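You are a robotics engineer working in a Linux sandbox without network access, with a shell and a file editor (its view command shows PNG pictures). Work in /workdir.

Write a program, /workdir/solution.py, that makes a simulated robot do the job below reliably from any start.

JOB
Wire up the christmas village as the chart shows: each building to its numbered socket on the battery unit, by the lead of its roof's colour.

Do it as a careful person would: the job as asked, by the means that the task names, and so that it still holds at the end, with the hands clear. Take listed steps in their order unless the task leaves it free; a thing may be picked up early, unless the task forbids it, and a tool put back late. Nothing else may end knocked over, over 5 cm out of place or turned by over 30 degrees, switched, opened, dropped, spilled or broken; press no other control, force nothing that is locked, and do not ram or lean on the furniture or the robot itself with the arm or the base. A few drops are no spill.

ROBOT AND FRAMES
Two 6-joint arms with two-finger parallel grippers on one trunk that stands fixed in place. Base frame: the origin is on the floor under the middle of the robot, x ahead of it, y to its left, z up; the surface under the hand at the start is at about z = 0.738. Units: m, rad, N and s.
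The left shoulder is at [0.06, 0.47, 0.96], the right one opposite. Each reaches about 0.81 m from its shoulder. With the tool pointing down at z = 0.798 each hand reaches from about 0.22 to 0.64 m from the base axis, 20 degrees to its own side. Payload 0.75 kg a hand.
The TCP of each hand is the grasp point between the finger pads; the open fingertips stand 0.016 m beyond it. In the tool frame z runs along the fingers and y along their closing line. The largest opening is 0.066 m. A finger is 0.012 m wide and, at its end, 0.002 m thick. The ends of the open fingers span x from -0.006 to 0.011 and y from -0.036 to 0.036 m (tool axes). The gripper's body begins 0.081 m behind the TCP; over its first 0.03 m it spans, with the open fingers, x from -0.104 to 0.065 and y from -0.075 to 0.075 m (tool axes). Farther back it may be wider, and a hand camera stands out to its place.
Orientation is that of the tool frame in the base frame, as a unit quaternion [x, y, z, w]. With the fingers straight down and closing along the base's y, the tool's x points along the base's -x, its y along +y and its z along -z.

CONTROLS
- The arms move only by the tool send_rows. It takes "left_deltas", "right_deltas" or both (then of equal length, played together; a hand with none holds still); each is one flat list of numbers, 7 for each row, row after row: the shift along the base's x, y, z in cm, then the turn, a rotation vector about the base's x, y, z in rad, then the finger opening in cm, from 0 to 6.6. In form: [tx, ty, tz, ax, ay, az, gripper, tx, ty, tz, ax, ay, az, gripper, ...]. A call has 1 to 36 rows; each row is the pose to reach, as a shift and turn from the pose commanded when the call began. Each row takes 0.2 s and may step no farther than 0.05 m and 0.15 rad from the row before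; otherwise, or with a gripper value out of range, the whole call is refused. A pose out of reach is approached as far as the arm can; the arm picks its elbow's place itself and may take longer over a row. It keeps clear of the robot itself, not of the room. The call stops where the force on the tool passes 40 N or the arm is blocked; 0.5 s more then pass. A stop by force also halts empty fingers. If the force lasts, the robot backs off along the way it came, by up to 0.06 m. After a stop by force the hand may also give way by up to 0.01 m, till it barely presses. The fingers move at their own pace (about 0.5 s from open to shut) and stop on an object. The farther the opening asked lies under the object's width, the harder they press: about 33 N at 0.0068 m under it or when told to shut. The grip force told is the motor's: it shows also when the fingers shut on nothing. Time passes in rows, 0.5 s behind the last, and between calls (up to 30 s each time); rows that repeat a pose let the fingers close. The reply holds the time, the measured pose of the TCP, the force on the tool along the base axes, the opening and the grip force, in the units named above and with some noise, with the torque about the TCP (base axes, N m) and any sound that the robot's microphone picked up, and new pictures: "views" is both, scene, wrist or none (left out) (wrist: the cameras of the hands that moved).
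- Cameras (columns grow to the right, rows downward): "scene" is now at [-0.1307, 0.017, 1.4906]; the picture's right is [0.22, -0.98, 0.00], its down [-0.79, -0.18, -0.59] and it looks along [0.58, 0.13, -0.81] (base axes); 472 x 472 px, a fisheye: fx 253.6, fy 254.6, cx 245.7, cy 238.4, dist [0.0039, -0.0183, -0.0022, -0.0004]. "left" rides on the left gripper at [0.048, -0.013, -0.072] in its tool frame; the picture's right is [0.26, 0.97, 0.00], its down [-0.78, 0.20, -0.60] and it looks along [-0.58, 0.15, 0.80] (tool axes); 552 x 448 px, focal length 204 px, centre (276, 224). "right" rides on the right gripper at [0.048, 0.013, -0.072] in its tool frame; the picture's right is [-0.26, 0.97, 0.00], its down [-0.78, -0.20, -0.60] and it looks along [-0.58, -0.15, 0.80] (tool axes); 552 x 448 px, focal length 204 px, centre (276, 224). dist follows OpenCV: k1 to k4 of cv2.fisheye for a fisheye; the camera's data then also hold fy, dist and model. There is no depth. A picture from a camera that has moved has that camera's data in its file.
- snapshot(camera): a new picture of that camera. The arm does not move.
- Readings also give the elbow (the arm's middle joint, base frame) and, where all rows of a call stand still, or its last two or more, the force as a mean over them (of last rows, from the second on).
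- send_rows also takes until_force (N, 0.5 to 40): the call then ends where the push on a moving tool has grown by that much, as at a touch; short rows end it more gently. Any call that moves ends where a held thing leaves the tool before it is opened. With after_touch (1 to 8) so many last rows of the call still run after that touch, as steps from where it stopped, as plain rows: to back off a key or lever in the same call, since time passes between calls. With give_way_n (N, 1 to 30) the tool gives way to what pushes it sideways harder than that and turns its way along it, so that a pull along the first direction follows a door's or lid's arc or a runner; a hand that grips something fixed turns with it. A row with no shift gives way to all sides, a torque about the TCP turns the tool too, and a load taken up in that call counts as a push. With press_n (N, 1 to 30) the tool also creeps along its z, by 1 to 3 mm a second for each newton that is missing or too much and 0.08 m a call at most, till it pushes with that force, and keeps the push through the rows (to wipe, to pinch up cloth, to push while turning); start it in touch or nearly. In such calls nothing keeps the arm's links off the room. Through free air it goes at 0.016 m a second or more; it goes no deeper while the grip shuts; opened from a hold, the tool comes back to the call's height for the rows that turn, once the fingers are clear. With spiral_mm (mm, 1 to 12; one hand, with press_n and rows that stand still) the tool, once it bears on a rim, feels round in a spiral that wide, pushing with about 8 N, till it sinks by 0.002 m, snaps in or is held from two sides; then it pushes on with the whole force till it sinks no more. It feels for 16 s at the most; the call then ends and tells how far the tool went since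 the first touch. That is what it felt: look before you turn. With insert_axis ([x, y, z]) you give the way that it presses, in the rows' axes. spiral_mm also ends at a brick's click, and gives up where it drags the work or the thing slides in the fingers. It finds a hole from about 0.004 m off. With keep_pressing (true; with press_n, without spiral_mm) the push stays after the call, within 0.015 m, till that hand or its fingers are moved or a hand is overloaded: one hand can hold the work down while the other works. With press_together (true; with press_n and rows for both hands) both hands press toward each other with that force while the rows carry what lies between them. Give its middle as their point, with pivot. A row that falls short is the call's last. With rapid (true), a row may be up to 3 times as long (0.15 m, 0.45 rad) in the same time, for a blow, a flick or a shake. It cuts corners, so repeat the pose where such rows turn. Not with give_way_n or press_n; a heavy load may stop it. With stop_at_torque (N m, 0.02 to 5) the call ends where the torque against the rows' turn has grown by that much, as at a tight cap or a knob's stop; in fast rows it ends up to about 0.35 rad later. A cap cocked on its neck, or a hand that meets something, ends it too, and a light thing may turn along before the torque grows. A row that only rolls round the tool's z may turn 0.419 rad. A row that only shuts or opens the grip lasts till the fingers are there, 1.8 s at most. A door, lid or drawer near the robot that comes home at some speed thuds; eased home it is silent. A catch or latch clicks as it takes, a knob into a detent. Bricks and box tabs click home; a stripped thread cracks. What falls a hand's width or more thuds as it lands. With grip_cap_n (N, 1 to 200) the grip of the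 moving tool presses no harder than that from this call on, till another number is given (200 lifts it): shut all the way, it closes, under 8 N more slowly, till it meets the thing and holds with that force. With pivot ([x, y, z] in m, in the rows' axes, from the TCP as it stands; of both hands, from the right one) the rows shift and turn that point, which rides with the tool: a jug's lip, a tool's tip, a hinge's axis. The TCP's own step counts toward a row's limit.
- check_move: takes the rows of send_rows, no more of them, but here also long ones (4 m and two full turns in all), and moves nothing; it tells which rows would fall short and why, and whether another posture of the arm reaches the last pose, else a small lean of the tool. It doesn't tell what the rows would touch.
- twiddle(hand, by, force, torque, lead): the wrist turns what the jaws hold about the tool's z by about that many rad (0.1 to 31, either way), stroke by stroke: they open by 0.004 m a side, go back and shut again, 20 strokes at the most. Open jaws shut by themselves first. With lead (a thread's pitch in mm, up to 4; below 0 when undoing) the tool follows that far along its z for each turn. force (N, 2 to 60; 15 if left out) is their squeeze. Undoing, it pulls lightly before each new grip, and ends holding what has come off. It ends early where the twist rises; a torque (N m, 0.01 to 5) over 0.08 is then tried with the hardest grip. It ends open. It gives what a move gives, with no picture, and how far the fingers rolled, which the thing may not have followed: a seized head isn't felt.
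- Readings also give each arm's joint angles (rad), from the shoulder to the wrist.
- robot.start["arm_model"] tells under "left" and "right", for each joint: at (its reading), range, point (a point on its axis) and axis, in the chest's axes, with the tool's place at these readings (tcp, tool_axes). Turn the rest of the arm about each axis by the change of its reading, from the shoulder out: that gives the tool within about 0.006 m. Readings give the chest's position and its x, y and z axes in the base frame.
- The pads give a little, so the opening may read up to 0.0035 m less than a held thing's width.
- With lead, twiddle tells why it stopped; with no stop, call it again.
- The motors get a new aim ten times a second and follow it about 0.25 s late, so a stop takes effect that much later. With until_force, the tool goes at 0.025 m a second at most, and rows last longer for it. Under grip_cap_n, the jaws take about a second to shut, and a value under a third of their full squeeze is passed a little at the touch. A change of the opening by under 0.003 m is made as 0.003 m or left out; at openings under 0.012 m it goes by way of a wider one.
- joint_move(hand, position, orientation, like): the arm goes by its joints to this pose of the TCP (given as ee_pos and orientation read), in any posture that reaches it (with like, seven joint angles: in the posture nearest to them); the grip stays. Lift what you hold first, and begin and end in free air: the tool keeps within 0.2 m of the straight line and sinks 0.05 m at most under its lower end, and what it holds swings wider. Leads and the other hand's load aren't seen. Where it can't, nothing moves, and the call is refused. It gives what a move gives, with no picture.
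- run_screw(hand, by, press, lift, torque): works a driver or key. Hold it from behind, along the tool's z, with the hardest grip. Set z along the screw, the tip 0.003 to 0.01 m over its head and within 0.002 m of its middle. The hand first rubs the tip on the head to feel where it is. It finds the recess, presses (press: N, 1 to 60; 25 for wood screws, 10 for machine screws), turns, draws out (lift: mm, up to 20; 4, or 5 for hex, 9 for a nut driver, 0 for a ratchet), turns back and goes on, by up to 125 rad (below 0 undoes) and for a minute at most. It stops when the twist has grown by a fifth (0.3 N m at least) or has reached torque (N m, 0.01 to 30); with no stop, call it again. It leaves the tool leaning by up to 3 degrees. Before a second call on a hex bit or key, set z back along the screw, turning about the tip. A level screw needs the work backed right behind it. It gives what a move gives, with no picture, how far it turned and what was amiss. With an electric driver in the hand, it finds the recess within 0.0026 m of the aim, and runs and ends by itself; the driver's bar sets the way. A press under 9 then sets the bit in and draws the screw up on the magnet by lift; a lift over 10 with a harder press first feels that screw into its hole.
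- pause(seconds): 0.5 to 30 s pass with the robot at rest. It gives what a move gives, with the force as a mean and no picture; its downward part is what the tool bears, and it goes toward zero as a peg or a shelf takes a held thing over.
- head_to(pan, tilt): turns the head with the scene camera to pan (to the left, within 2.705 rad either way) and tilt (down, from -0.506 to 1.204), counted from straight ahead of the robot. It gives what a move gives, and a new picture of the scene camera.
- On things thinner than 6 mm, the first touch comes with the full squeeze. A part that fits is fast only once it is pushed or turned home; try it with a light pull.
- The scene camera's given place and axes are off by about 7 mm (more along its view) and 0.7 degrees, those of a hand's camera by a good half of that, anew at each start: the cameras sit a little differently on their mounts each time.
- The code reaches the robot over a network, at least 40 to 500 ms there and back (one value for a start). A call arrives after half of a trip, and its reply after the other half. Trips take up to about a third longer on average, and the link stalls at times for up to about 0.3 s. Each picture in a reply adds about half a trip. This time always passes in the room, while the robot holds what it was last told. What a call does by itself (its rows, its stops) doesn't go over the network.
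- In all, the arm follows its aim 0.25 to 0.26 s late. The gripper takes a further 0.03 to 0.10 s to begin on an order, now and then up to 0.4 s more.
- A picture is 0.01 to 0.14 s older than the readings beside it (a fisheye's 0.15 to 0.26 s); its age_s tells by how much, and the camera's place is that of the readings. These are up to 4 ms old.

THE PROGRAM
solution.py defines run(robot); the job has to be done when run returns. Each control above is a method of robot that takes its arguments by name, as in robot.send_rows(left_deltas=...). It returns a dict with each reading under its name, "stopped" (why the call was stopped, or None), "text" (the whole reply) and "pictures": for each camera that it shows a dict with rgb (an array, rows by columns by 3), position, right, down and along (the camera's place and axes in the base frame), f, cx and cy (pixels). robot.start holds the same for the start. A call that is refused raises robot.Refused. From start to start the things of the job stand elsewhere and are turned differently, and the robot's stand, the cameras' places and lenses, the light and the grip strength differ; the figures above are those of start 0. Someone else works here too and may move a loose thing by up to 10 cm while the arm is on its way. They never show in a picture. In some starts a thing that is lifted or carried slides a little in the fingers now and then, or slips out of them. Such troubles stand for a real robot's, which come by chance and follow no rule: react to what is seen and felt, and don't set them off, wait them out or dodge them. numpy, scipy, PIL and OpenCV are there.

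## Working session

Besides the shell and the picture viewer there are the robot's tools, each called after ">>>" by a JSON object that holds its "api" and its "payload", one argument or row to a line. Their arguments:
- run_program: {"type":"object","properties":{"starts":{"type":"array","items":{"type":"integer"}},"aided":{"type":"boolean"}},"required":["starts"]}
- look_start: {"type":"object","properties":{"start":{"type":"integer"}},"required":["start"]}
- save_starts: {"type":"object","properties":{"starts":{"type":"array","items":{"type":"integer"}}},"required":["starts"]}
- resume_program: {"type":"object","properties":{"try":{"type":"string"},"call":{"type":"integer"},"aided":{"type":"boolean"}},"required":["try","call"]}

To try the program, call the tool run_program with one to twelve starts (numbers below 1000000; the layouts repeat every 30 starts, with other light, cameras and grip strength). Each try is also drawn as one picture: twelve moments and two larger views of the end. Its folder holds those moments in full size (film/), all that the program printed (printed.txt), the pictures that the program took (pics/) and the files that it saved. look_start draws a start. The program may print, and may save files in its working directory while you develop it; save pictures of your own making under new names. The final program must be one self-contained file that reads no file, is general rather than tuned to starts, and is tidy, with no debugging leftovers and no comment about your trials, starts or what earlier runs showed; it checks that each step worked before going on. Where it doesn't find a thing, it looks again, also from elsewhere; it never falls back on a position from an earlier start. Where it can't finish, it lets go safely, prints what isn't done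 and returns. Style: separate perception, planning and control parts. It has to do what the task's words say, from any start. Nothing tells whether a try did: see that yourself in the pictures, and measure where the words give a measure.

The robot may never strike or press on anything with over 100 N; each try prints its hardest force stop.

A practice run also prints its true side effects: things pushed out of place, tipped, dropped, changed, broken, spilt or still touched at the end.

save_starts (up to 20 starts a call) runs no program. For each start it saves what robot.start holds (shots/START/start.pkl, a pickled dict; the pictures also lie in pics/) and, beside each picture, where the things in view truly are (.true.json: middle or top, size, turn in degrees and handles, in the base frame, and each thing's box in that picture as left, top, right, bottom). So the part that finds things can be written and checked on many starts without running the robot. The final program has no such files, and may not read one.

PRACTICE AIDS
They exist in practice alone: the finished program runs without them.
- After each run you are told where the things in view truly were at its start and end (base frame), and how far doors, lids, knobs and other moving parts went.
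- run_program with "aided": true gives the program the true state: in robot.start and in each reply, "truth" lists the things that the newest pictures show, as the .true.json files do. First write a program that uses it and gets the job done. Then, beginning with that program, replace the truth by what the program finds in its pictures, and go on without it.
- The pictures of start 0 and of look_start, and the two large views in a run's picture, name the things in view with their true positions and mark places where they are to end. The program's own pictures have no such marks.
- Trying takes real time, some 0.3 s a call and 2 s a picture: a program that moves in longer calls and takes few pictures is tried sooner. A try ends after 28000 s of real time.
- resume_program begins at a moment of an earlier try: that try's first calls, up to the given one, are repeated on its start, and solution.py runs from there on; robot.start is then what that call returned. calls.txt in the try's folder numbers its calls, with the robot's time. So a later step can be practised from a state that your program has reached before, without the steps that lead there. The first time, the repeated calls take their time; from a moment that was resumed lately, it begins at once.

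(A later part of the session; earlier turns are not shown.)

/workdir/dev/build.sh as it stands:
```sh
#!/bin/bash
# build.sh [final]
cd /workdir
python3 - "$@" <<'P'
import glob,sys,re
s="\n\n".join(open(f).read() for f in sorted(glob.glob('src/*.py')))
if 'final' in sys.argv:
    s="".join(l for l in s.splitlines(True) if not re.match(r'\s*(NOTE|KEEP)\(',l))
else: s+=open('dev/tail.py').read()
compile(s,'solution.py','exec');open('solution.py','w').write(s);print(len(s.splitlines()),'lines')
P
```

```bash
cd /workdir; cat src/20_model.py src/50_control.py
```

```text
# ----------------------------------------------------------------------------
# Models of the hand and of the things
# ----------------------------------------------------------------------------

TABLE_GUESS = 0.74                          # only to begin the search for the true height
SOCKETS = 6
SOCKET_PITCH = 0.04
RING_RADIUS, HOLE_RADIUS = 0.0092, 0.0035
DIGIT_OFFSET = -0.029                       # from a socket toward the unit's front
UNIT_HEIGHT, BASE_HEIGHT, HOUSE_HEIGHT, CHART_HEIGHT = 0.036, 0.018, 0.16, 0.3
CHART_SLOPE = np.radians(55)
PLUG_RADIUS, BODY_HALF, PLUG_HALF = 0.006, 0.013, 0.023     # pin and cord sleeve end at PLUG_HALF
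HALF_SEATED = 0.019                         # the height of a plug's middle over its socket before it snaps home
COLOURS = {"red": (0.95, 0.29, 0.28), "orange": (1.1, 0.65, 0.35), "yellow": (1.15, 1.08, 0.48),
           "green": (0.4, 0.74, 0.42), "blue": (0.38, 0.57, 0.94), "purple": (0.62, 0.4, 0.78)}   # shares of white
WIDE_OPEN = 0.066

# Cross-sections in the tool frame: z, x from, x to, y from, y to (fingers: y from the pad).
FINGER = np.array([[0.0155, -0.0015, 0.0085, 0, 0.002], [-0.042, -0.0135, 0.022, 0, 0.023],
                   [-0.055, -0.016, 0.030, 0, 0.027], [-0.081, -0.010, 0.024, 0, 0.027]])
HAND_PARTS = [[[-0.081, -0.030, 0.035, -0.075, 0.075], [-0.115, -0.030, 0.035, -0.075, 0.075]],
              [[-0.095, -0.103, -0.030, -0.022, 0.022], [-0.135, -0.118, -0.030, -0.022, 0.022]],
              [[-0.070, 0.040, 0.056, -0.028, 0.028], [-0.082, 0.035, 0.067, -0.028, 0.028],
               [-0.100, 0.035, 0.060, -0.028, 0.028]],
              [[-0.115, -0.050, 0.035, -0.035, 0.035], [-0.235, -0.055, 0.035, -0.035, 0.035]]]
CAMERA_BACK = np.array([0.06, 0, -0.1])


def finger_sections(opening, side):
    return np.c_[FINGER[:, :3], side * (FINGER[:, 3:] + opening / 2)]


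def outline_points(sections, step):
    """Points all over the skin of a body that is given by rectangular cross-sections."""
    def spread(a, b):
        return np.linspace(a, b, 2 + int(np.max(np.abs(b - a)) / step))

    sections, points = np.array(sections), []
    for near, far in zip(sections, sections[1:]):
        for z, x0, x1, y0, y1 in spread(near, far):
            points += [(x, y, z) for x in spread(x0, x1) for y in spread(y0, y1)
                       if x in (x0, x1) or y in (y0, y1) or z == sections[0, 0]]
    return np.array(points)


@lru_cache(maxsize=None)
def hand_points(opening):
    fingers = [outline_points(finger_sections(opening, side), 0.008) for side in (1, -1)]
    return np.vstack(fingers + [outline_points(part, 0.018) for part in HAND_PARTS])


@dataclass
class Block:
    """An upright obstacle: its extent along x and y of a level frame, and its top's height."""
    frame: Pose
    x: tuple
    y: tuple
    top: float

    def beside(self, points):
        local = self.frame.to_local(points)[..., :2]
        return np.maximum([self.x[0], self.y[0]] - local, local - [self.x[1], self.y[1]])

    def shrunk(self, by):
        return replace(self, x=(self.x[0] + by, self.x[1] - by), y=(self.y[0] + by, self.y[1] - by))

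    def covers(self, points, margin=0.0):
        return self.beside(points).max(-1) < margin

    def distance(self, points):
        gaps = np.concatenate([self.beside(points), points[..., 2:] - self.top], -1)
        return np.linalg.norm(np.maximum(gaps, 0), axis=-1) + np.minimum(gaps.max(-1), 0)


def socket_places():
    """The sockets in the battery unit's frame (x to its back, y to its left), number 1 first."""
    return np.outer((SOCKETS - 1) / 2 - np.arange(SOCKETS), [0, SOCKET_PITCH, 0])


@dataclass(eq=False)
class Plug:
    colour: str
    middle: np.ndarray
    axis: np.ndarray                                # toward the pin
    score: float = 0.0
    seen_from: np.ndarray = field(default=None, repr=False)

    def carried(self, frame):
        """The plug in the outer frame, where it is given in this one."""
        return Plug(self.colour, frame.to_world(self.middle), frame.R @ self.axis, self.score)

    @property
    def tip(self):
        return self.middle + PLUG_HALF * self.axis

    def block(self):
        return Block(Pose.level(self.middle, yaw_of(self.axis)), (-0.02, 0.02), (-0.004, 0.004), self.middle[2] + 0.004)


@dataclass(frozen=True)
class End:
    """One of the twelve connections to make."""
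    colour: str
    at_unit: bool

    def __str__(self):
        return f"{self.colour} lead at the {'battery unit' if self.at_unit else 'building'}"


@dataclass
class Village:
    """What is known of the things on the table."""
    table: float = TABLE_GUESS
    unit: Pose = None                               # on top, in the middle of the row of sockets
    face: np.ndarray = None                         # the markings on the unit's top
    buildings: dict = field(default_factory=dict)   # by colour: at the socket, x toward the house
    chart: list = None                              # the colour for each of the unit's sockets
    loose: list = field(default_factory=list)       # plugs, as they were last seen lying
    cords: np.ndarray = field(default_factory=lambda: np.zeros((0, 3)))    # places at which cords were last seen
    seated: set = field(default_factory=set)        # ends
    unsnapped: set = field(default_factory=set)     # those of them that were not heard to go home

    def socket(self, end):
        if end.at_unit:
            return self.unit * Pose(socket_places()[self.chart.index(end.colour)])
        return self.buildings[end.colour]

    def side(self, colour):
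        """1 for the buildings in the left half of the row, -1 for the others."""
        return 1 if self.buildings[colour].p[1] > np.median([frame.p[1] for frame in self.buildings.values()]) else -1

    def plugs(self, colour, least=0.0):
        """The two likeliest loose plugs of a colour, as far as they have this score."""
        return sorted((plug for plug in self.loose if plug.colour == colour and plug.score >= least),
                      key=lambda plug: -plug.score)[:2]

    def flats(self):
        """What a plug can lie on."""
        return [Block(self.unit, (-1, 1), (-1, 1), self.table),
                Block(self.unit, (-0.044, 0.036), (-0.125, 0.125), self.table + UNIT_HEIGHT),
                *(Block(frame, (-0.022, 0.102), (-0.05, 0.05), self.table + BASE_HEIGHT)
                  for frame in self.buildings.values())]

    def flat_under(self, place):
        table, *raised = self.flats()
        return max((flat for flat in raised if flat.covers(place) and flat.top < place[2] + PLUG_RADIUS),
                   key=lambda flat: flat.top, default=table)

    def lying(self, plug):
        """The plug set level on what is under it, or None if it hangs or leans."""
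        height = self.flat_under(plug.middle).top + PLUG_RADIUS
        if plug.middle[2] > height + 0.007 or abs(plug.axis[2]) > 0.3:
            return None
        return Plug(plug.colour, np.r_[plug.middle[:2], height], heading(yaw_of(plug.axis)), plug.score)

    def uprights(self):
        """The houses, the seated plugs and the chart."""
        row = Pose([np.median([frame.p[0] for frame in self.buildings.values()]), 0, 0])
        sockets = [self.socket(end) for end in self.seated]
        width = (-PLUG_RADIUS, PLUG_RADIUS)
        return [*(Block(frame, (0.03, 0.102), (-0.046, 0.046), self.table + HOUSE_HEIGHT)
                  for frame in self.buildings.values()),
                *(Block(socket, width, width, socket.p[2] + BODY_HALF + PLUG_HALF) for socket in sockets),
                Block(row, (0.15, 1), (-1, 1), self.table + CHART_HEIGHT)]

    def blocks(self):
        """All obstacles; until the buildings are found, generous steps over where they may be."""
        if self.buildings:
            return self.flats() + self.uprights()
        ahead = Pose([self.unit.p[0] if self.unit else 0.4, 0, 0])
        return [Block(ahead, (-1, 1), (-1, 1), self.table + 0.07),
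                Block(ahead, (0.06, 1), (-1, 1), self.table + HOUSE_HEIGHT + 0.01),
                Block(ahead, (0.22, 1), (-1, 1), self.table + CHART_HEIGHT)]
# ----------------------------------------------------------------------------
# Control: one arm
# ----------------------------------------------------------------------------

class Setback(Exception):
    """A step did not work out; the job may try it another way."""


# By how much a joint's aim has to lead it: against the weight (per metre of lever), and against friction.
SAG = np.array([0, 0.041, 0.032, 0.075, 0.065, 0])
FRICTION = np.array([0.0045, -0.001, 0.007, 0.002, 0.001, 0.005])
LOAD_FRICTION = np.array([0, 0.028, 0, 0.02, 0.01, 0])
COMPLIANCE = np.array([0.009, 0.0042, 0.0044, 0.014, 0.0125, 0.09])     # and against a torque, per N m
CIRCLING = (0.6, 1, 1, 1, 1, 1, 1, 0.8, 0.6, 0.3)
ROW_SHIFT, ROW_TURN, ROWS_PER_CALL = 0.048, 0.145, 36


class Arm:
    """Moves one arm through true postures, and keeps track of what its motors aim at."""

    def __init__(self, robot, hand):
        self.robot, self.hand = robot, hand
        self.kinematics = Kinematics(hand, robot.start["arm_model"][hand], robot.start["chest position"])
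        self.calibration = Calibration(self.kinematics)
        self.snapped = False
        self.note(robot.start)
        picture = robot.start["pictures"][hand]
        self.lens, self.nominal_mount = Lens(picture), self.read.inverse() * camera_pose(picture)
        self.opening = WIDE_OPEN
        self.aim, self.aim_known = self.read, True

    def note(self, reply):
        self.reply = reply
        self.snapped |= "snap" in str(reply.get("heard"))
        self.angles = np.array(self.reading("joint angles"))[JOINTS]
        self.read = Pose(self.reading("ee_pos"), Rotation.from_quat(self.reading("orientation")).as_matrix())

    def reading(self, name):
        return self.reply[f"{self.hand}_{name}"]

    @property
    def posture(self):
        return self.angles + self.calibration.offsets

    @property
    def pose(self):
        return self.calibration.true(self.angles, self.read)

    @property
    def mount(self):
        return self.nominal_mount * self.calibration.mount

    def free_pixels(self, opening):
        return self.lens.free_of_fingers(self.mount, opening)

    def look(self):
        picture = self.robot.snapshot(camera=self.hand)["pictures"][self.hand]
        return View(picture, self.calibration, self.angles, self.free_pixels(self.reading("grip_width")))

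    def lag(self, angles):
        """The lead that holds each joint, and how much more it takes to move it."""
        tool = self.kinematics.forward(angles)
        levers = self.kinematics.jacobian(angles, tool.p - 0.1 * tool.R[:, 2])[2]
        return SAG * levers, FRICTION + LOAD_FRICTION * abs(levers)

    def strain(self, force):
        """The lead of each joint that makes the fingertips push with this force."""
        return COMPLIANCE * (force @ self.kinematics.jacobian(self.angles, self.read.to_world(FINGERTIP)))

    def send(self, aims):
        """Play aims for the motors, split into rows and calls of allowed length."""
        rows = []
        for a, b in zip([self.aim] + aims, aims):
            steps = 1 + int(max(np.linalg.norm(b.p - a.p) / ROW_SHIFT,
                                np.linalg.norm(rotvec_of(b.R @ a.R.T)) / ROW_TURN))
            rows += [a.toward(b, (i + 1) / steps) for i in range(steps)]
        for first in range(0, len(rows), ROWS_PER_CALL):
            part = rows[first:first + ROWS_PER_CALL]
            deltas = [[*100 * (row.p - self.aim.p), *rotvec_of(row.R @ self.aim.R.T), 100 * self.opening]
                      for row in part]
            self.note(self.robot.send_rows(**{f"{self.hand}_deltas": np.round(deltas, 6).ravel().tolist()}))
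            self.aim = part[-1]
            self.check_arrival()

    def check_arrival(self):
        trouble = self.reply["stopped"] or next((key for key in self.reply if "out of reach" in key), None)
        if trouble:
            NOTE("TROUBLE", trouble, self.reading("contact_force"))
            self.aim, self.aim_known = self.kinematics.forward(self.angles + self.lag(self.angles)[0]), False
            raise Setback(f"the {self.hand} arm did not arrive: {trouble}")

    def leading(self, angles, direction):
        sag, friction = self.lag(angles)
        return angles + sag + 0.8 * friction * np.sign(direction)

    def swing(self, angles):
        """Let the robot find its own way by the joints: only so can the wrist bend to its other side."""
        aim = self.kinematics.forward(angles)
        try:
            self.note(self.robot.joint_move(hand=self.hand, position=aim.p.tolist(),
                                            orientation=Rotation.from_matrix(aim.R).as_quat().tolist(),
                                            like=np.insert(angles, 2, 0).tolist()))
        except self.robot.Refused as refusal:
            raise Setback(f"the {self.hand} arm can't go there: {refusal}") from None
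        self.aim, self.aim_known = aim, True
        self.check_arrival()

    def travel(self, path):
        """Go with even joint motion from one posture to the next."""
        stops = [self.angles] + [posture - self.calibration.offsets for posture in path]
        aims = []
        for a, b in zip(stops, stops[1:]):
            if min(abs(a[4]), b[4] * np.sign(a[4])) < LEAST_BEND / 2:
                self.send(aims)
                self.swing(self.leading(b, b - a))
                aims = []
            else:
                aims += [self.kinematics.forward(self.leading(angles, b - a))
                         for angles in np.linspace(a, b, 2 + int(effort(a, b) / 0.16))[1:]]
        self.send(aims)
        if not self.aim_known:
            self.swing(self.leading(stops[-1], stops[-1] - self.angles))
        self.note(self.robot.pause(seconds=0.5))

    def glide(self, goal, pace=0.012):
        """Go straight to a pose near by, at so many metres a row."""
        start, nearest = self.pose, self.kinematics.nearest
        swing = np.linalg.norm(rotvec_of(goal.R @ start.R.T))
        count = 1 + int(max(np.linalg.norm(goal.p - start.p) / pace, swing / 0.07))
        path = [nearest(start.toward(goal, k / count), self.posture) for k in range(count + 1)]
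        if any(q is None for q in path):
            raise Setback(f"it is out of the {self.hand} arm's reach")
        aimed, (sag, friction) = nearest(self.aim, self.angles), self.lag(self.angles)
        lead = np.zeros(6) if aimed is None else np.clip(aimed - self.angles - sag, -1.3 * friction, 1.3 * friction)
        moving, aims = np.ptp(path, axis=0) > 0.0006, []
        for before, q in zip(path, path[1:]):
            angles = self.angles + q - path[0]
            (sag, friction), direction = self.lag(angles), np.sign(q - before)
            lead = np.where(moving, direction * np.maximum(friction, direction * lead), lead)
            aims.append(self.kinematics.forward(angles + sag + lead))
        self.send(aims + aims[-1:] * 2)
        NOTE("  glide", np.round((goal.p - start.p) * 1e3, 1), np.round((self.pose.p - goal.p) * 1e3, 1), self.reading("mean force"), self.reply.get("heard") or "")

    def bear(self, push, circle=0.0, aside=0.0):
        """Bear down with so many newtons, and with a force aside; a circling aim makes friction let go."""
        (sag, friction), strain = self.lag(self.angles), self.strain(aside - push * UP)
        eased = self.angles + sag + friction * np.sign(np.round(strain / 0.004))
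        share = next((share for share in np.arange(1, 0, -0.05)
                      if self.kinematics.margin(eased + share * strain) > 0.005), 0)
        aim = self.kinematics.forward(eased + share * strain)
        self.send([aim.shifted(circle * share * heading(step * np.pi / 3))
                   for step, share in enumerate(CIRCLING) if circle] + [aim] * 3)

    def touch_down(self, goal, within):
        """Lower the hand to about a pose, in small steps, till it rests lightly on something."""
        self.glide(goal.shifted(within * UP), 0.005)
        for _ in range(3 + int(2 * within / 0.003)):
            height = self.pose.p[2]
            self.glide(Pose(np.r_[goal.p[:2], height - 0.003], goal.R), 0.002)
            if self.reading("mean force")[2] > 4.5 or height - self.pose.p[2] < 0.001:
                height = self.pose.p[2]
                give = self.kinematics.jacobian(self.angles, self.read.p)[2] @ self.strain(UP)
                self.bear(0.0055 / give)
                if height - self.pose.p[2] < 0.0023:
                    return
        raise Setback(f"the {self.hand} hand felt nothing under it")

    def grip(self, opening):
        self.opening = opening
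        self.send([self.aim] * 3)

    def holds_plug(self):
        return self.opening == 0 and abs(self.reading("grip_width") - 0.0108) < 0.002
```

```bash
cd /workdir/dev; cat resume.py; cat wall.py; cat tail.py; cat ed.py; ./build.sh; df -h /workdir | tail -1
```

```text
"""resume.py RUN CALL 'code': build a solution.py that restores the state at that call and runs the code (job, village, hands, survey, k=last kept)"""
from S import *
import base64,zlib
R=Run(sys.argv[1]);call=int(sys.argv[2]);raw=pickle.load(open(R.name+'/log.pkl','rb'))[1]
ks=[k for k in raw if k['call']<=call];k=ks[-1];k0=R.of('leads')[0];cal={x:R.cal(x,k0) for x in SIDE};v0=k0['village']
for h in SIDE: cal[h].white=np.median([s.white for q in R.of('houses') if q['hand']==h and q['call']<k0['call'] for v in [R.view(q,cal)] for s in find_buildings(v,np.r_[v0.unit.p[0]+.15,v.camera.p[1],v0.table+BASE_HEIGHT],.15,.3) if np.linalg.norm(s.frame.p-v.camera.p)<.45],0)
face=np.median([unit_face(R.view(c,cal),v0.unit) for c in R.of('cal')],0).astype(np.float16)
held=[q for q in ks if q['kind']=='held']
s0={a:b for a,b in R.log[0][2].items() if a not in('truth','text','pictures')};s0['pictures']={h:dict(p,rgb=np.zeros_like(p['rgb'])) for h,p in R.log[0][2]['pictures'].items()}
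op={h:next((kw[h+'_deltas'][-1]/100 for n,kw,r in R.log[call::-1] if h+'_deltas' in kw),.066) for h in SIDE}
st=dict(k=k,white={h:cal[h].white for h in SIDE},face=face,held=held[-1] if held else None,s0=s0,now={a:b for a,b in R.reply(call).items() if a not in('pictures','text')},aim=R.log[call+1][2]['_aim'],op=op)
os.system('./build.sh')
open('/workdir/solution.py','a').write(f'''
import base64, zlib
def _revive(x):
    if isinstance(x,dict):
        d={{k:_revive(v) for k,v in x.items() if k!='__class__'}}
        if '__class__' in x:
            o=object.__new__(globals()[x['__class__']]);o.__dict__.update(d);return o
        return d
    return type(x)(_revive(v) for v in x) if isinstance(x,(list,tuple)) else x
def _run(robot):
    st=_revive(pickle.loads(zlib.decompress(base64.b64decode("{base64.b64encode(zlib.compress(pickle.dumps(st))).decode()}"))))
    robot.start=st['s0'];_LOG[0]=('start',{{}},st['s0']);job=Job(robot);k=st['k'];village,hands,survey=job.village,job.hands,job.survey
    village.__dict__.update(vars(k['village']));village.seated=set(village.seated);village.unsnapped=set(village.unsnapped);village.face=st['face'].astype(float)
    for h,hand in hands.items():
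        a=hand.arm;a.note(st['now']);a.snapped=False;a.calibration.values=k['cal'][h];a.calibration.white=st['white'][h];a.aim=Pose(*st['aim'][h]);a.opening=st['op'][h]
        hand.parked=effort(a.posture,hand.planner.rest_posture())<.15
        if a.holds_plug(): hand.held=st['held']['held'];hand.grasp=Grasp(np.arctan2(*abs(hand.held.axis[[0,2]])),0,int(np.sign(hand.held.axis[2])));hand.origin=Plug(hand.held.colour,village.unit.p+[-.05,SIDE[h]*.2,-.03],heading(-SIDE[h]*1.57));busy=hand
'''+''.join('    '+l+'\n' for l in sys.argv[3].split('\n')))
"""share of plugs lying against walls for which no hand has a grasp"""
from S import *
import types,re
def setup(notes,layout):
    rob=types.SimpleNamespace(start=pickle.load(open(f'/workdir/shots/{layout}/start.pkl','rb')))
    v=Village();v.chart=['blue','green','red','purple','yellow','orange'];U={}
    for c,w,p in re.findall(r'INSERT (\w+) lead at the (\w+)[^\[]*\[([^\]]*)\]',open(notes).read()):
        p=np.array(p.split(),float)
        if w=='building': v.buildings[c]=Pose.level(p,0.);v.table=p[2]-BASE_HEIGHT
        else: U[v.chart.index(c)]=p
    a,b=min(U),max(U);yaw=yaw_of(U[a]-U[b])-np.pi/2;v.unit=Pose.level(U[a],yaw)*Pose(-socket_places()[a])
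    v.seated={End(c,u) for c in COLOURS for u in (False,True)}-{End('blue',True),End('red',True)}
    return {h:PlugPlanner(Arm(rob,h),v) for h in SIDE},v
def best(P,plug):
    o=[(o.cost,h,o.move) for h in P for o in P[h].moving_grasps(plug,True)]
    if not o: return None
    c,h,g=min(o,key=lambda x:x[0]);return f"{h} {c:.1f} {np.degrees([g.dip,g.skew,g.lean]).round()} {g.sense} {getattr(g,'aside',0)}"
if __name__=='__main__':
    P,v=setup('/workdir/runs/051_start194/notes.txt',14)
    plug=v.lying(Plug('blue',np.array([.4289,.2089,.7473]),unit(np.array([-.96,-.28,0])),.9));print(v.unit.to_local(plug.middle)*1e3,best(P,plug))
    for notes,lay in (('051_start194',14),('047_start105',15)):
      P,v=setup(f'/workdir/runs/{notes}/notes.txt',lay);z=v.table+PLUG_RADIUS
      for gap in (.004,.007):
        cases=[('uL',v.unit,[0,.125+gap],0),('uR',v.unit,[0,-.125-gap],0)]+[(f'uF{y}',v.unit,[-.044-gap,y],90) for y in (-.08,.08)]+[(f'uB{y}',v.unit,[.036+gap,y],90) for y in (-.08,0,.08)]
        cases+=[(f'{c}F',f,[-.022-gap,0.01],90) for c,f in v.buildings.items() if c in('blue','green','purple')]+[('blueS',v.buildings['blue'],[-.01,.05+gap],0)]
        out=[]
        for n,f,xy,a in cases:
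            pl=Plug('blue',np.r_[f.to_world(np.r_[xy,0])[:2],z],heading(f.yaw+np.radians(a)),.9);b=best(P,pl);out.append(f"{n}:{b if '-v' in sys.argv else 'ok' if b else 'NONE'}")
        print(notes,gap,*out,sep=' | ')


# ---- development wrapper ----
import pickle, time, traceback
np.set_printoptions(linewidth=200, suppress=True, precision=4)
cv2.setNumThreads(1)
_LOG, _KEPT, _OUT = [], [], open("notes.txt", "w")
_JOB = []


def NOTE(*a):
    r = _LOG[-1][2]
    print(f"[{len(_LOG) - 1} {r.get('time_s')}]", *a, file=_OUT, flush=True)


def KEEP(kind, view=None, **more):
    job = _JOB[0]
    hand = [h for h, a in job.arms.items() if view is not None and a.calibration is view.calibration]
    _KEPT.append(dict(kind=kind, call=len(_LOG) - 1, hand=hand[0] if hand else "scene",
                      cal={h: a.calibration.values.copy() for h, a in job.arms.items()}, village=_plain(job.village), **_plain(more)))


def _plain(x):
    if isinstance(x, dict):
    if isinstance(x, set):
    if isinstance(x, (list, tuple)):
        return type(x)(_plain(v) for v in x)
    if type(x).__name__ in ("View", "Arm", "Patch"):
        return None
    if hasattr(x, "__dict__") and not isinstance(x, np.ndarray):
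        return {"__class__": type(x).__name__, **_plain(vars(x))}
    return x


class _Spy:
    def __init__(self, robot):
        self._robot, self.start, self.Refused = robot, robot.start, robot.Refused
        _LOG.append(("start", {}, robot.start))

    def __getattr__(self, name):
        def call(**k):
            r = getattr(self._robot, name)(**k)
            _LOG.append((name, k, r))
            if _JOB:
                r["_aim"] = {h: (a.aim.p, a.aim.R) for h, a in _JOB[0].arms.items()}
            return r
        return call


_run, _init = run, Job.__init__


def _spy_init(self, robot):
    _init(self, robot)
    _JOB.append(self)


Job.__init__ = _spy_init
Setback.__init__ = lambda self, text: (NOTE("raised", text), Exception.__init__(self, text))[1]


def run(robot):
    t0, c0 = time.time(), time.process_time()
    try:
        _run(_Spy(robot))
    except Exception:
        NOTE("CRASH", traceback.format_exc())
        print("CRASH", traceback.format_exc()[-120:])
    finally:
        NOTE("real", round(time.time() - t0), "cpu", round(time.process_time() - c0))
        pickle.dump((_LOG, _KEPT), open("log.pkl", "wb"))


import json
_RNG = np.random.default_rng()


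def _json(**k):
    return json.dumps(k)


def _tilt(hand):
    r = hand.arm.reply
    return [(t["tilt"], *np.round((t["centre"] - hand.village.buildings[hand.held.colour].p) * 1e3).tolist()) if hand.arm.pose.p[0] > hand.village.unit.p[0] + .05 else t["tilt"] for t in r.get("truth") or [] if hand.held and t["name"] == hand.held.colour + " plug" and np.linalg.norm(t["centre"] - hand.arm.pose.p) < .04]
def sub(f,old,new,n=1):
    f='/workdir/'+(f if '.' in f else 'src/'+f+'.py');s=open(f).read();assert s.count(old)>=1,(f,old);assert n!=1 or s.count(old)==1,('many',f,old);open(f,'w').write(s.replace(old,new))
def between(f,a,b,new):
    f='/workdir/'+(f if '.' in f else 'src/'+f+'.py');s=open(f).read();i=s.index(a);j=s.index(b,i+1) if b else len(s);open(f,'w').write(s[:i]+new+s[j:])
2347 lines
/dev/vda        252G  5.5G   76G   7% /
```

>>> {"api": "run_program", "payload": {
  "starts": [224,254]
}}

```text
start 224: the program ran to its end; ended at 1538 s after 844 calls; force stops 0; side effects: none; picture: runs/058_start224/film.png
truly, at the start (base frame, m): red lead middle [0.217, 0.283, 0.712]; red plug middle [0.296, 0.158, 0.747], turned -138.0 degrees; red plug middle [0.324, 0.183, 0.747], turned -136.0 degrees; blue lead middle [0.41, 0.427, 0.744]; blue plug middle [0.401, 0.282, 0.747], turned -176.0 degrees; blue plug middle [0.439, 0.288, 0.747], turned -170.0 degrees; yellow lead middle [0.46, 0.423, 0.744]; yellow plug middle [0.475, 0.28, 0.747], turned -175.0 degrees; yellow plug middle [0.51, 0.288, 0.747], turned -165.0 degrees; green lead middle [0.294, -0.154, 0.743]; green plug middle [0.294, -0.01, 0.747], turned -7.0 degrees; green plug middle [0.331, -0.015, 0.747], turned -7.0 degrees; orange lead middle [0.483, -0.27, 0.744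]; orange plug middle [0.422, -0.143, 0.747], turned 15.0 degrees; orange plug middle [0.456, -0.126, 0.747], turned 15.0 degrees; purple lead middle [0.512, -0.256, 0.744]
truly, at the end (base frame, m): red lead middle [0.501, 0.308, 0.785]; red plug middle [0.457, 0.104, 0.792], turned 115.0 degrees; red plug middle [0.592, 0.437, 0.773], turned 35.0 degrees; blue lead middle [0.489, 0.286, 0.782]; blue plug middle [0.582, 0.3, 0.773], turned 94.0 degrees; blue plug middle [0.43, 0.179, 0.791], turned 102.0 degrees; yellow lead middle [0.494, 0.162, 0.815]; yellow plug middle [0.483, 0.028, 0.791], turned 54.0 degrees; yellow plug middle [0.595, 0.182, 0.773], turned 92.0 degrees; green lead middle [0.511, 0.025, 0.819]; green plug middle [0.443, 0.141, 0.791], turned -177.0 degrees; green plug middle [0.605, 0.052, 0.773], turned 65.0 degrees; orange lead middle [0.559, -0.146, 0.797]; orange plug middle [0.496, -0.01, 0.791], turned 136.0 degrees; orange plug middle [0.596, -0.111, 0.774], turned 85.0 degrees; purple lead middle [0.551, -0.093, 0.785]
12 of 12 plugs are home in their sockets.

start 254: the program ran to its end; ended at 1325 s after 852 calls; force stops 1, the hardest at 40 N; side effects: none; picture: runs/058_start254/film.png
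truly, at the start (base frame, m): red lead middle [0.217, 0.283, 0.702]; red plug middle [0.296, 0.158, 0.738], turned -138.0 degrees; red plug middle [0.324, 0.183, 0.738], turned -136.0 degrees; blue lead middle [0.41, 0.427, 0.734]; blue plug middle [0.401, 0.282, 0.738], turned -176.0 degrees; blue plug middle [0.439, 0.288, 0.738], turned -170.0 degrees; yellow lead middle [0.46, 0.423, 0.734]; yellow plug middle [0.475, 0.28, 0.738], turned -175.0 degrees; yellow plug middle [0.51, 0.288, 0.738], turned -165.0 degrees; green lead middle [0.294, -0.154, 0.734]; green plug middle [0.294, -0.01, 0.738], turned -7.0 degrees; green plug middle [0.331, -0.014, 0.738], turned -7.0 degrees; orange lead middle [0.483, -0.27, 0.734]; orange plug middle [0.422, -0.143, 0.738], turned 15.0 degrees; orange plug middle [0.456, -0.126, 0.738], turned 15.0 degrees; purple lead middle [0.512, -0.256, 0.735]
truly, at the end (base frame, m): red lead middle [0.513, 0.293, 0.777]; red plug middle [0.462, 0.09, 0.782], turned 108.0 degrees; blue lead middle [0.534, 0.288, 0.781]; blue plug middle [0.582, 0.301, 0.763], turned 97.0 degrees; blue plug middle [0.437, 0.166, 0.781], turned -121.0 degrees; yellow lead middle [0.516, 0.15, 0.8]; yellow plug middle [0.488, 0.014, 0.781], turned 61.0 degrees; yellow plug middle [0.596, 0.182, 0.763], turned 89.0 degrees; green lead middle [0.524, 0.012, 0.809]; green plug middle [0.45, 0.127, 0.781], turned -179.0 degrees; green plug middle [0.605, 0.052, 0.765], turned 56.0 degrees; orange lead middle [0.561, -0.154, 0.785]; orange plug middle [0.501, -0.024, 0.781], turned 143.0 degrees; orange plug middle [0.596, -0.111, 0.763], turned 81.0 degrees; purple lead middle [0.556, -0.1, 0.773]; purple plug middle [0.475, 0.052, 0.781], turned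 114.0 degrees
12 of 12 plugs are home in their sockets.
```

```bash
cd /workdir; for s in 224 254; do echo == $s; grep -E "PICK|SETBACK|INSPECT|LAY|TROUBLE|UNIT|shut|MOVED" runs/058_start$s/notes.txt | cut -c1-230 | awk '/blue/{f=1} f' | head -40; done
```

```text
== 224
[525 None] PICK left Plug(colour='blue', middle=array([0.4704, 0.2246, 0.7508]), axis=array([-0.9704, -0.2413,  0.    ]), score=0.0) [84. 26.  0.] 5.694497374542434
[537 999.1]   shut 0.0113 26.4 [ 1.9  1.9 -0. ]
[541 None] LAY left Plug(colour='blue', middle=array([0.5302, 0.2242, 0.7508]), axis=array([-0.9257, -0.3781,  0.    ]), score=1.0)
[550 1019.5] SETBACK blue lead at the building a cord has come along with the blue plug
[558 None] UNIT [[-1.0, -0.0], [-1.0, -0.0]]
[573 None] INSPECT 3 [0.4097 0.2792 0.7508] Plug(colour='blue', middle=array([0.4094, 0.2799, 0.7508]), axis=array([-0.1398, -0.9897,  0.0294]), score=1.0)
[573 None] PICK left Plug(colour='blue', middle=array([0.4094, 0.2799, 0.7508]), axis=array([-0.1398, -0.9902,  0.    ]), score=0.0) [48.  0.  0.] 1.6977485679737618
[586 1083.4]   shut 0.0101 25.9 [-1.   0.4 -0.2]
[626 None] PICK left Plug(colour='blue', middle=array([0.5216, 0.2171, 0.7508]), axis=array([-0.5178, -0.8555,  0.    ]), score=0.0) [84.  0.  0.] 0.20905692653530691
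[644 1185.2]   shut 0.0115 26.1 [-0.   1.3  0.1]
[647 None] LAY left Plug(colour='blue', middle=array([0.5302, 0.2242, 0.7508]), axis=array([ 0.221 , -0.9753,  0.    ]), score=1.0)
[660 None] PICK left Plug(colour='blue', middle=array([0.5302, 0.2237, 0.7508]), axis=array([ 0.0774, -0.997 ,  0.    ]), score=0.0) [48.  0.  0.] 1.9327050666462577
[677 1248.9]   shut 0.0063 14.0 [-1.2  1.1  1.1]
[678 None] SETBACK blue lead at the battery unit the fingers did not get the blue plug alone
[686 None] UNIT [[-1.0, -2.0], [-1.0, -2.0]]
[698 None] INSPECT 3 [0.5341 0.2031 0.7508] Plug(colour='blue', middle=array([0.5342, 0.204 , 0.7505]), axis=array([ 0.0946, -0.994 , -0.0549]), score=1.0)
[698 None] PICK left Plug(colour='blue', middle=array([0.5342, 0.204 , 0.7508]), axis=array([ 0.0948, -0.9955,  0.    ]), score=0.0) [57.  0.  0.] 3.3538465879970603
[709 1301.0]   shut 0.0105 26.3 [0.4 0.9 0.4]
[739 None] PICK left Plug(colour='red', middle=array([0.332 , 0.1821, 0.7508]), axis=array([ 0.6832, -0.7303,  0.    ]), score=0.0) [ 48. -13.   0.] 3.7431738004604154
[750 1372.3]   shut 0.0105 26.1 [ 1.5  2.5 -0.2]
[783 None] PICK left Plug(colour='red', middle=array([0.3074, 0.1635, 0.7508]), axis=array([-0.3005, -0.9538,  0.    ]), score=0.0) [48.  0.  0.] 1.8553033054704948
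[796 1457.5]   shut 0.0105 25.7 [ 4.6  0.6 -0.4]
== 254
[564 None] PICK left Plug(colour='blue', middle=array([0.4027, 0.2806, 0.7406]), axis=array([-0.0401, -0.9992,  0.    ]), score=0.0) [48.  0.  0.] 1.8022298063901772
[576 926.3]   shut 0.0102 32.6 [-3.1  0.  -0.2]
[613 None] SETBACK blue lead at the battery unit the plug or its socket is out of reach
[621 None] UNIT [[0.0, 0.0], [0.0, 0.0]]
[639 None] INSPECT 3 [0.4273 0.2092 0.7406] Plug(colour='blue', middle=array([0.4275, 0.2086, 0.744 ]), axis=array([-0.9466, -0.253 , -0.1998]), score=0.7957210659494478)
[639 None] PICK left Plug(colour='blue', middle=array([0.4275, 0.2086, 0.7406]), axis=array([-0.9661, -0.2583,  0.    ]), score=0.0) [84.  0. 24.] 19.713658324024156
[649 1034.6]   shut 0.0 25.3 [-2.8  5.7 -2.5]
[650 None] SETBACK blue lead at the battery unit the fingers did not get the blue plug alone
[658 None] UNIT [[5.0, -16.0], [5.0, -16.0]]
[661 None] UNIT [[0.0, 0.0], [0.0, 0.0]]
[673 None] INSPECT 3 [0.4336 0.1936 0.7406] Plug(colour='blue', middle=array([0.4338, 0.194 , 0.7426]), axis=array([-0.9184, -0.3915,  0.057 ]), score=0.8843054915005051)
[673 None] PICK left Plug(colour='blue', middle=array([0.4338, 0.194 , 0.7406]), axis=array([-0.9199, -0.3921,  0.    ]), score=0.0) [66.  0. 24.] 19.352851336298148
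[684 1080.5]   shut 0.0099 32.6 [-1.1  1.3 -1.6]
[686 None] LAY left Plug(colour='blue', middle=array([0.4146, 0.2288, 0.7406]), axis=array([-0.6832, -0.7303,  0.    ]), score=1.0)
[700 None] PICK left Plug(colour='blue', middle=array([0.4181, 0.225 , 0.7406]), axis=array([-0.97  , -0.2432,  0.    ]), score=0.0) [48. 26.  0.] 4.3803607297294835
[711 1118.7]   shut 0.0102 32.3 [-0.1  1.4 -0.1]
[742 None] PICK left Plug(colour='red', middle=array([0.3311, 0.1828, 0.7406]), axis=array([ 0.6875, -0.7262,  0.    ]), score=0.0) [ 48. -13.   0.] 3.450751338654723
[754 1181.5]   shut 0.0102 33.2 [-4.9 -4.8 -0.4]
[789 None] PICK left Plug(colour='red', middle=array([0.3063, 0.1638, 0.7406]), axis=array([-0.3208, -0.9471,  0.    ]), score=0.0) [48.  0.  0.] 1.9090685466680486
[802 1258.9]   shut 0.0101 32.8 [-0.6 -0.1 -0.4]
```

```bash
cd /workdir; awk -F'[][ ]' '$2>=606 && $2<=690' runs/058_start254/notes.txt | cut -c1-200; grep -B8 -A3 TROUBLE runs/058_start254/notes.txt | cut -c1-200; cat src/34z_cords.py; cat dev/S.py dev/kv.py
```

```text
[608 975.6]  go left 2 [ 35.  11. 114. -14.  53. 123.]
[610 None]  plugs at [0.4027 0.2806] []
[612 980.9]  go left 1 [ 47.   8. 118. -14.  54. 135.]
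[613 None]  plugs at [0.3394 0.2344] [('blue', 0.96)]
[613 None] raised the plug or its socket is out of reach
[613 None] SETBACK blue lead at the battery unit the plug or its socket is out of reach
[616 987.3]   glide [-7.4 -6.5 74. ] [-0.7  1.1  0.5] [0.32, 0.19, -1.45] 
[619 991.6]  go left 1 [ 60.  12.  93. -26.  60.  91.]
[621 None] UNIT [[0.0, 0.0], [0.0, 0.0]]
[623 998.9]  go left 1 [ 43.  18.  94. -12.  68. 127.]
[624 None]  plugs at [0.4277 0.2084] [('red', 0.93), ('yellow', 0.04), ('red', 0.94)]
[626 1003.7]  go left 1 [ 34.  25.  82. -12.  70. 118.]
[627 None]  plugs at [0.4994 0.2344] [('red', 0.95), ('orange', 0.08)]
[629 1008.7]  go left 1 [ 39.  16.  96.  -2.  78. 121.]
[630 None]  plugs at [0.3394 0.2344] [('blue', 0.99), ('red', 0.95)]
[632 1012.4]  go left 1 [ 43.   9. 103. -13.  60.  98.]
[635 1015.5]  go left 1 [ 39.  30.  84. -10.  74. 123.]
[638 1018.5]  go left 1 [ 20.  23.  92.  19.  72. 124.]
[639 None] INSPECT 3 [0.4273 0.2092 0.7406] Plug(colour='blue', middle=array([0.4275, 0.2086, 0.744 ]), axis=array([-0.9466, -0.253 , -0.1998]), score=0.7957210659494478)
[639 None] PICK left Plug(colour='blue', middle=array([0.4275, 0.2086, 0.7406]), axis=array([-0.9661, -0.2583,  0.    ]), score=0.0) [84.  0. 24.] 19.713658324024156
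[642 1027.0]  go left 2 [ 19.  28. 106.  35.  43.   7.]
[643 None]   refound 0.0 [-0.1 -0.5  0. ] 0.97 [-70. -67. -64. -61. -58. -55. -52. -49.   8.  48.  51.]
[644 1029.0]   glide [-21.3 -34.3 -34. ] [-1.   2.2 -1.2] [0.11, 0.48, 1.34] 
[646 1030.7]   glide [  1.9  -1.7 -11.8] [-1.5  1.6 -1.2] [-3.2, 3.65, 3.48] 
[647 1032.1]   glide [ 1.5 -1.6 -3. ] [-1.   1.4 -0.3] [-4.61, 5.47, 5.67] 
[649 1034.6]   shut 0.0 25.3 [-2.8  5.7 -2.5]
[650 None] raised the fingers did not get the blue plug alone
[650 None] SETBACK blue lead at the battery unit the fingers did not get the blue plug alone
[653 1039.5]   glide [-1.3 21.  70.4] [-0.9  0.4 -0.7] [2.16, -1.21, -1.32] 
[656 1043.4]  go left 2 [ 28.  14. 106.  36.  39.  26.]
[658 None] UNIT [[5.0, -16.0], [5.0, -16.0]]
[660 1048.1]  go left 1 [ 30.  16. 103.  35.  39.  29.]
[661 None] UNIT [[0.0, 0.0], [0.0, 0.0]]
[663 1052.5]  go left 1 [ 21.  13. 104.  17.  55.  33.]
[664 None]  plugs at [0.4273 0.2092] [('blue', 0.99), ('yellow', 0.13), ('yellow', 0.05), ('yellow', 0.09)]
[666 1056.3]  go left 1 [ 34.  14. 103.   2.  49.  24.]
[669 1060.7]  go left 1 [39. 37. 65. -8. 89. 91.]
[672 1063.9]  go left 1 [17. 35. 67. 19. 90. 65.]
[673 None] INSPECT 3 [0.4336 0.1936 0.7406] Plug(colour='blue', middle=array([0.4338, 0.194 , 0.7426]), axis=array([-0.9184, -0.3915,  0.057 ]), score=0.8843054915005051)
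[673 None] PICK left Plug(colour='blue', middle=array([0.4338, 0.194 , 0.7406]), axis=array([-0.9199, -0.3921,  0.    ]), score=0.0) [66.  0. 24.] 19.352851336298148
[676 1071.5]  go left 2 [16. 37. 94. 38. 61. 12.]
[677 None]   refound 0.0 [-0.2  0.4  0. ] 0.94 [-70. -67. -64. -61. -58. -55. -52. -49. -46.]
[678 1073.6]   glide [-16.  -35.4 -33.9] [-0.8  0.4 -1.2] [0.0, 0.79, 1.72] 
[680 1075.3]   glide [  0.5   0.  -11.8] [-0.7 -0.1 -0.4] [0.35, -0.42, 1.17] 
[681 1076.6]   glide [ 0.7  0.1 -3. ] [-0.8  0.1 -0.3] [-1.77, 0.9, 1.43] 
[682 1078.0]   glide [ 0.8 -0.1 -3. ] [-0.4  0.2  1.3] [-4.26, 2.31, 6.49] 
[684 1080.5]   shut 0.0099 32.6 [-1.1  1.3 -1.6]
[685 1082.7]   glide [17.2 36.  53.4] [-1.9  0.3 -2.1] [-0.19, -0.14, -1.55] 
[686 None]   held [0.2 0.1 9.7] 65.8 0.48
[686 None] LAY left Plug(colour='blue', middle=array([0.4146, 0.2288, 0.7406]), axis=array([-0.6832, -0.7303,  0.    ]), score=1.0)
[688 1086.7]  go left 3 [20. 36. 92. 25. 65. 54.]
[689 1088.4]   glide [-20.7 -22.7 -36.8] [-2.1 -0.2 -1.2] [0.55, 0.02, 0.96] 
[690 1090.0]   glide [  2.1   0.2 -11.8] [-0.7 -0.7 -0.3] [-1.99, 0.98, 1.04] 
[364 614.6]   press 8 [ 0.2  0.3 -0. ] [1.2, 0.18, 11.91] [] 0.0102
[365 615.8]   press 11 [ 0.   0.6 -0.7] [0.49, 0.83, 14.5] [] 0.0102
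[366 616.9]   press 14 [ 0.1  0.7 -0.6] [2.68, -0.47, 17.75] [] 0.0102
[367 618.0]   press 17 [ 0.1  0.9 -0.6] [1.69, -0.56, 19.18] [] 0.0102
[368 619.2]   press 20 [ 0.2  0.9 -0.5] [2.81, 0.1, 21.81] [] 0.0102
[369 620.4]   press 23 [ 0.2  1.1 -0.5] [4.61, -1.88, 22.88] [] 0.0102
[370 621.5]   press 26 [ 0.   1.2 -1.3] [6.08, -2.26, 25.15] [] 0.0102
[371 622.6]   press 29 [ 0.   1.3 -1.2] [7.21, -2.69, 26.15] [] 0.0102
[372 624.2] TROUBLE stopped in row 3 (left hand): the force on the tool passed its limit at 40 N (the readings are from after the stop); the commanded pose is now the measured one [-3.1, 1.6, 4.1]
[372 624.2] raised the left arm did not arrive: stopped in row 3 (left hand): the force on the tool passed its limit at 40 N (the readings are from after the stop); the commanded pose is now the measu
[374 628.4]   glide [ 5.5 -2.9 34. ] [-0.5  2.3 -2.4] [0.09, -0.22, -1.64] 
[375 629.7]   glide [ 0.5 -2.3  2.4] [-0.4  1.1 -2.7] [-3.04, 2.46, 1.28] 
# ----------------------------------------------------------------------------
# Perception: the cords
# ----------------------------------------------------------------------------

def cord_mask(patch, white):
    """The cells that differ in hue from the table, or lie on a thin line that is brighter and more colourful."""
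    def ground(image):
        disc = cv2.getStructuringElement(cv2.MORPH_ELLIPSE, (int(0.011 / patch.cell) | 1,) * 2)
        return cv2.morphologyEx(np.where(patch.seen, image, 9), cv2.MORPH_OPEN, disc)

    ratio = patch.rgb / white
    rich, bright = np.ptp(ratio, axis=-1), ratio.max(-1)
    off_hue = abs(wrap(hue(ratio) - hue(ratio[patch.seen].sum(0))))
    return patch.seen & (abs(chroma(ratio)) > 0.25) & (
        (off_hue > 0.22) & (rich > 0.1) | (rich > 1.25 * ground(rich) + 0.04) & (bright > 1.12 * ground(bright)))


def cords_beside(view, frame):
    """The places along a frame's x at which cords cross the lanes to both sides of a plug that lies in its origin."""
    patch = Patch(view, frame, 0.07, 0.04, 0.001)
    x, y, _ = np.moveaxis(frame.to_local(patch.points), -1, 0)
    patch.seen &= abs(y) > 0.009
    return x[(cord_mask(patch, view.white) & (abs(y) < 0.016)).sum(1) > 2, 0]


def cords_below(view, table):
    """The places on the table at which a view shows cords."""
    radius = view.camera.p[2] - table
    patch = Patch(view, Pose(np.r_[view.camera.p[:2], table + 0.004]), radius, radius, 0.0015)
    return patch.points[::3, ::3][(mean_over(cord_mask(patch, view.white), np.ones((3, 3))) > 0.3)[::3, ::3]]


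def cords_on(view, plug):
    """Which cells of a held plug's portrait show another cord over it, or its own cord close beside it."""
    patch, x, y = portrait(view, plug)
    itself = (abs(x) < 0.0115) & (abs(y) < 0.0035) | (abs(x + 0.016) < 0.0045) & (abs(y) < 0.0015)
    beside = (abs(x) < 0.024) & (abs(abs(y) - 0.01) < 0.0025)
    ratio = patch.rgb / view.white
    own, table, rich = np.median(ratio[itself], 0), np.median(ratio[patch.seen], 0), np.ptp(ratio, axis=-1)
    off_own, off_table = (abs(wrap(hue(ratio) - hue(colour))) for colour in (own, table))
    stands_out = (rich > 0.8 * np.ptp(own)) & ((off_table > 0.22) | (rich > 1.35 * np.ptp(table) + 0.04))
    return (abs(chroma(ratio)) > 0.35) & (itself & (off_own > 0.3) | beside & (off_own < 0.15) & stands_out)


def unveiled(view, colour):
    """The view with the cords of other colours painted out, so that a plug under them shows whole."""
    ratio = view.rgb / view.white
    table = np.median(ratio[view.free > 0], 0)
    off_own, off_table = (abs(wrap(hue(ratio) - hue(known))) for known in (COLOURS[colour], table))
    foreign = ((off_own > 0.35) & (off_table > 0.35) & (view.vividness > 0.2) & (np.ptp(ratio, axis=-1) > 0.07))
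    clean = View(view.picture, view.calibration, view.angles, view.free)
    clean.rgb[:] = cv2.inpaint(view.rgb.astype(np.uint8), cv2.dilate(foreign.astype(np.uint8), np.ones((3, 3))),
                               3, cv2.INPAINT_NS)
    return clean
"""load src/*.py as one namespace"""
import glob,pickle,json,time,sys,os
for _f in sorted(glob.glob('/workdir/src/*.py')): exec(compile(open(_f).read(),_f,'exec'))
np.set_printoptions(linewidth=200,suppress=True,precision=2)
def show(ims,cols,name='a'):
    ims=[np.clip(i if i.ndim==3 else np.dstack([i]*3),0,255).astype(np.uint8) for i in ims]
    H=max(i.shape[0] for i in ims)+2;W=max(i.shape[1] for i in ims)+2;M=np.zeros((-(-len(ims)//cols)*H,cols*W,3),np.uint8)
    for k,i in enumerate(ims): M[k//cols*H:k//cols*H+i.shape[0],k%cols*W:k%cols*W+i.shape[1]]=i
    cv2.imwrite(f'/workdir/dev/v/{name}.png',M[...,::-1])
def label(im,t,c=(0,255,255)):
    im=np.ascontiguousarray(np.clip(im,0,255).astype(np.uint8));cv2.putText(im,str(t),(3,13),0,.45,c,1,cv2.LINE_AA);return im
def revive(x):
    if isinstance(x,dict):
        d={k:revive(v) for k,v in x.items() if k!='__class__'}
        if '__class__' in x:
            o=object.__new__(globals()[x['__class__']]);o.__dict__.update(d);return o
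        return d
    if isinstance(x,(list,tuple)): return type(x)(revive(v) for v in x)
    return x
class Run:
    def __init__(s,name):
        if not os.path.isdir(name): name=sorted(glob.glob(f'/workdir/runs/{name}'))[-1]
        s.name=name;s.log,s.kept=pickle.load(open(name+'/log.pkl','rb'));s.kept=[revive(k) for k in s.kept];s0=s.log[0][2]
        s.kin={h:Kinematics(h,s0['arm_model'][h],s0['chest position']) for h in SIDE}
        s.mount={h:s.rpose(s0,h).inverse()*camera_pose(s0['pictures'][h]) for h in SIDE}
    def rpose(s,r,h): return Pose(r[h+'_ee_pos'],Rotation.from_quat(r[h+'_orientation']).as_matrix())
    def reply(s,i):
        while 'left_ee_pos' not in s.log[i][2]: i-=1
        return s.log[i][2]
    def cal(s,h,k=None):
        c=Calibration(s.kin[h]);c.values=(k or s.kept[-1])['cal'][h].copy();return c
    def view(s,k,cal=None):
        h=k['hand'];i=k['call']
        while h not in (s.log[i][2].get('pictures') or {}): i-=1
        p=s.log[i][2]['pictures'][h]
        if h=='scene': return View(p)
        r=s.reply(i);c=cal[h] if cal else s.cal(h,k)
        return View(p,c,np.array(r[h+'_joint angles'])[JOINTS],Lens(p).free_of_fingers(s.mount[h]*c.mount,r[h+'_grip_width']))
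    def of(s,*kinds): return [k for k in s.kept if k['kind'] in kinds]
    def truth(s,i0=0,i1=None):
        T={}
        for n,k,r in s.log[i0:i1]:
            for t in r.get('truth') or []:
                if 'plug' in t['name']:
                    L=T.setdefault(t['name'],[]);L[:]=[u for u in L if np.linalg.norm(np.subtract(u['centre'],t['centre']))>.008][-1:]+[t]
                else: T[t['name']]=t
        return T
def db(*kinds):
    L=pickle.load(open('/workdir/dev/lay.pkl','rb'))
    for e in pickle.load(open('/workdir/dev/db.pkl','rb')):
        if e['kind'] in kinds: yield dict(e,view=View(e['pic'],free=e['free']),lay=L[e['s']])
if os.path.exists('/workdir/dev/v/a.png'): os.remove('/workdir/dev/v/a.png')

def plot(series,size=(300,260),title='',xr=None,yr=None,line=True):
    W,H=size;im=np.full((H,W,3),255,np.uint8);cols=[(200,0,0),(0,140,0),(0,0,220),(200,120,0),(150,0,150),(0,150,150),(90,90,90)]
    X=np.concatenate([np.asarray(s[0],float) for s in series]);Y=np.concatenate([np.asarray(s[1],float) for s in series])
    xr=xr or (X.min(),X.max()+1e-9);yr=yr or (Y.min(),Y.max()+1e-9)
    px=lambda x,y:(int(30+(x-xr[0])/(xr[1]-xr[0])*(W-40)),int(H-20-(y-yr[0])/(yr[1]-yr[0])*(H-40)))
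    cv2.line(im,px(xr[0],0),px(xr[1],0),(200,200,200));cv2.line(im,px(0,yr[0]),px(0,yr[1]),(200,200,200))
    for k,(x,y) in enumerate(series):
        P=[px(a,b) for a,b in zip(x,y)]
        for p in P: cv2.circle(im,p,2,cols[k%7],-1)
        if line: cv2.polylines(im,[np.array(P)],False,cols[k%7],1,cv2.LINE_AA)
    for t,p in ((title,(60,12)),(f'{yr[1]:.3g}',(0,24)),(f'{yr[0]:.3g}',(0,H-24)),(f'{xr[0]:.3g}',(25,H-5)),(f'{xr[1]:.3g}',(W-40,H-5))): cv2.putText(im,t,p,0,.4,(0,0,0),1,cv2.LINE_AA)
    return im
def views(kinds,pat='*'):
    for f in sorted(glob.glob(f'/workdir/dev/set/{pat}.pkl')):
        for e in pickle.load(open(f,'rb')):
            if e['kind'] in kinds:
                c=Calibration(e['kin']);c.values=e['cal'][e['hand']];c.white=e['white']
                e['view']=View(e['pic'],c,e['angles'],Lens(e['pic']).free_of_fingers(e['mount']*c.mount,e['grip']));e['id']=f"{e['run'][1:3]}/{e['run'][9:]} {e['call']}";yield e
"""kv.py RUN call [call...] [RUN call...] [-z]: pictures (upright for insertion views); -z crops the middle"""
from S import *
ims=[];z='-z' in sys.argv
for a in sys.argv[1:]:
    if a=='-z': continue
    if '_' in a: log=pickle.load(open(f'/workdir/runs/{a}/log.pkl','rb'))[0];name=a.split('start')[1];continue
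    c=int(a)
    while not log[c][2].get('pictures'): c-=1
    n,p=list(log[c][2]['pictures'].items())[0];im=p['rgb']
    if n=='scene': im=cv2.resize(im[120:330,105:365],(552,448),interpolation=cv2.INTER_CUBIC)
    else:
        if z: im=im[30:300,110:442]
        if p['down'][2]>.5: im=im[::-1,::-1]
    ims.append(label(im,f'{name} {c}'))
show(ims,4 if z else 2 if len(ims) in (2,4) else 3)
```

```bash
cd /workdir/dev; python kv.py 058_start254 643 645 658 677 679 686
```

```text
(no output)
```

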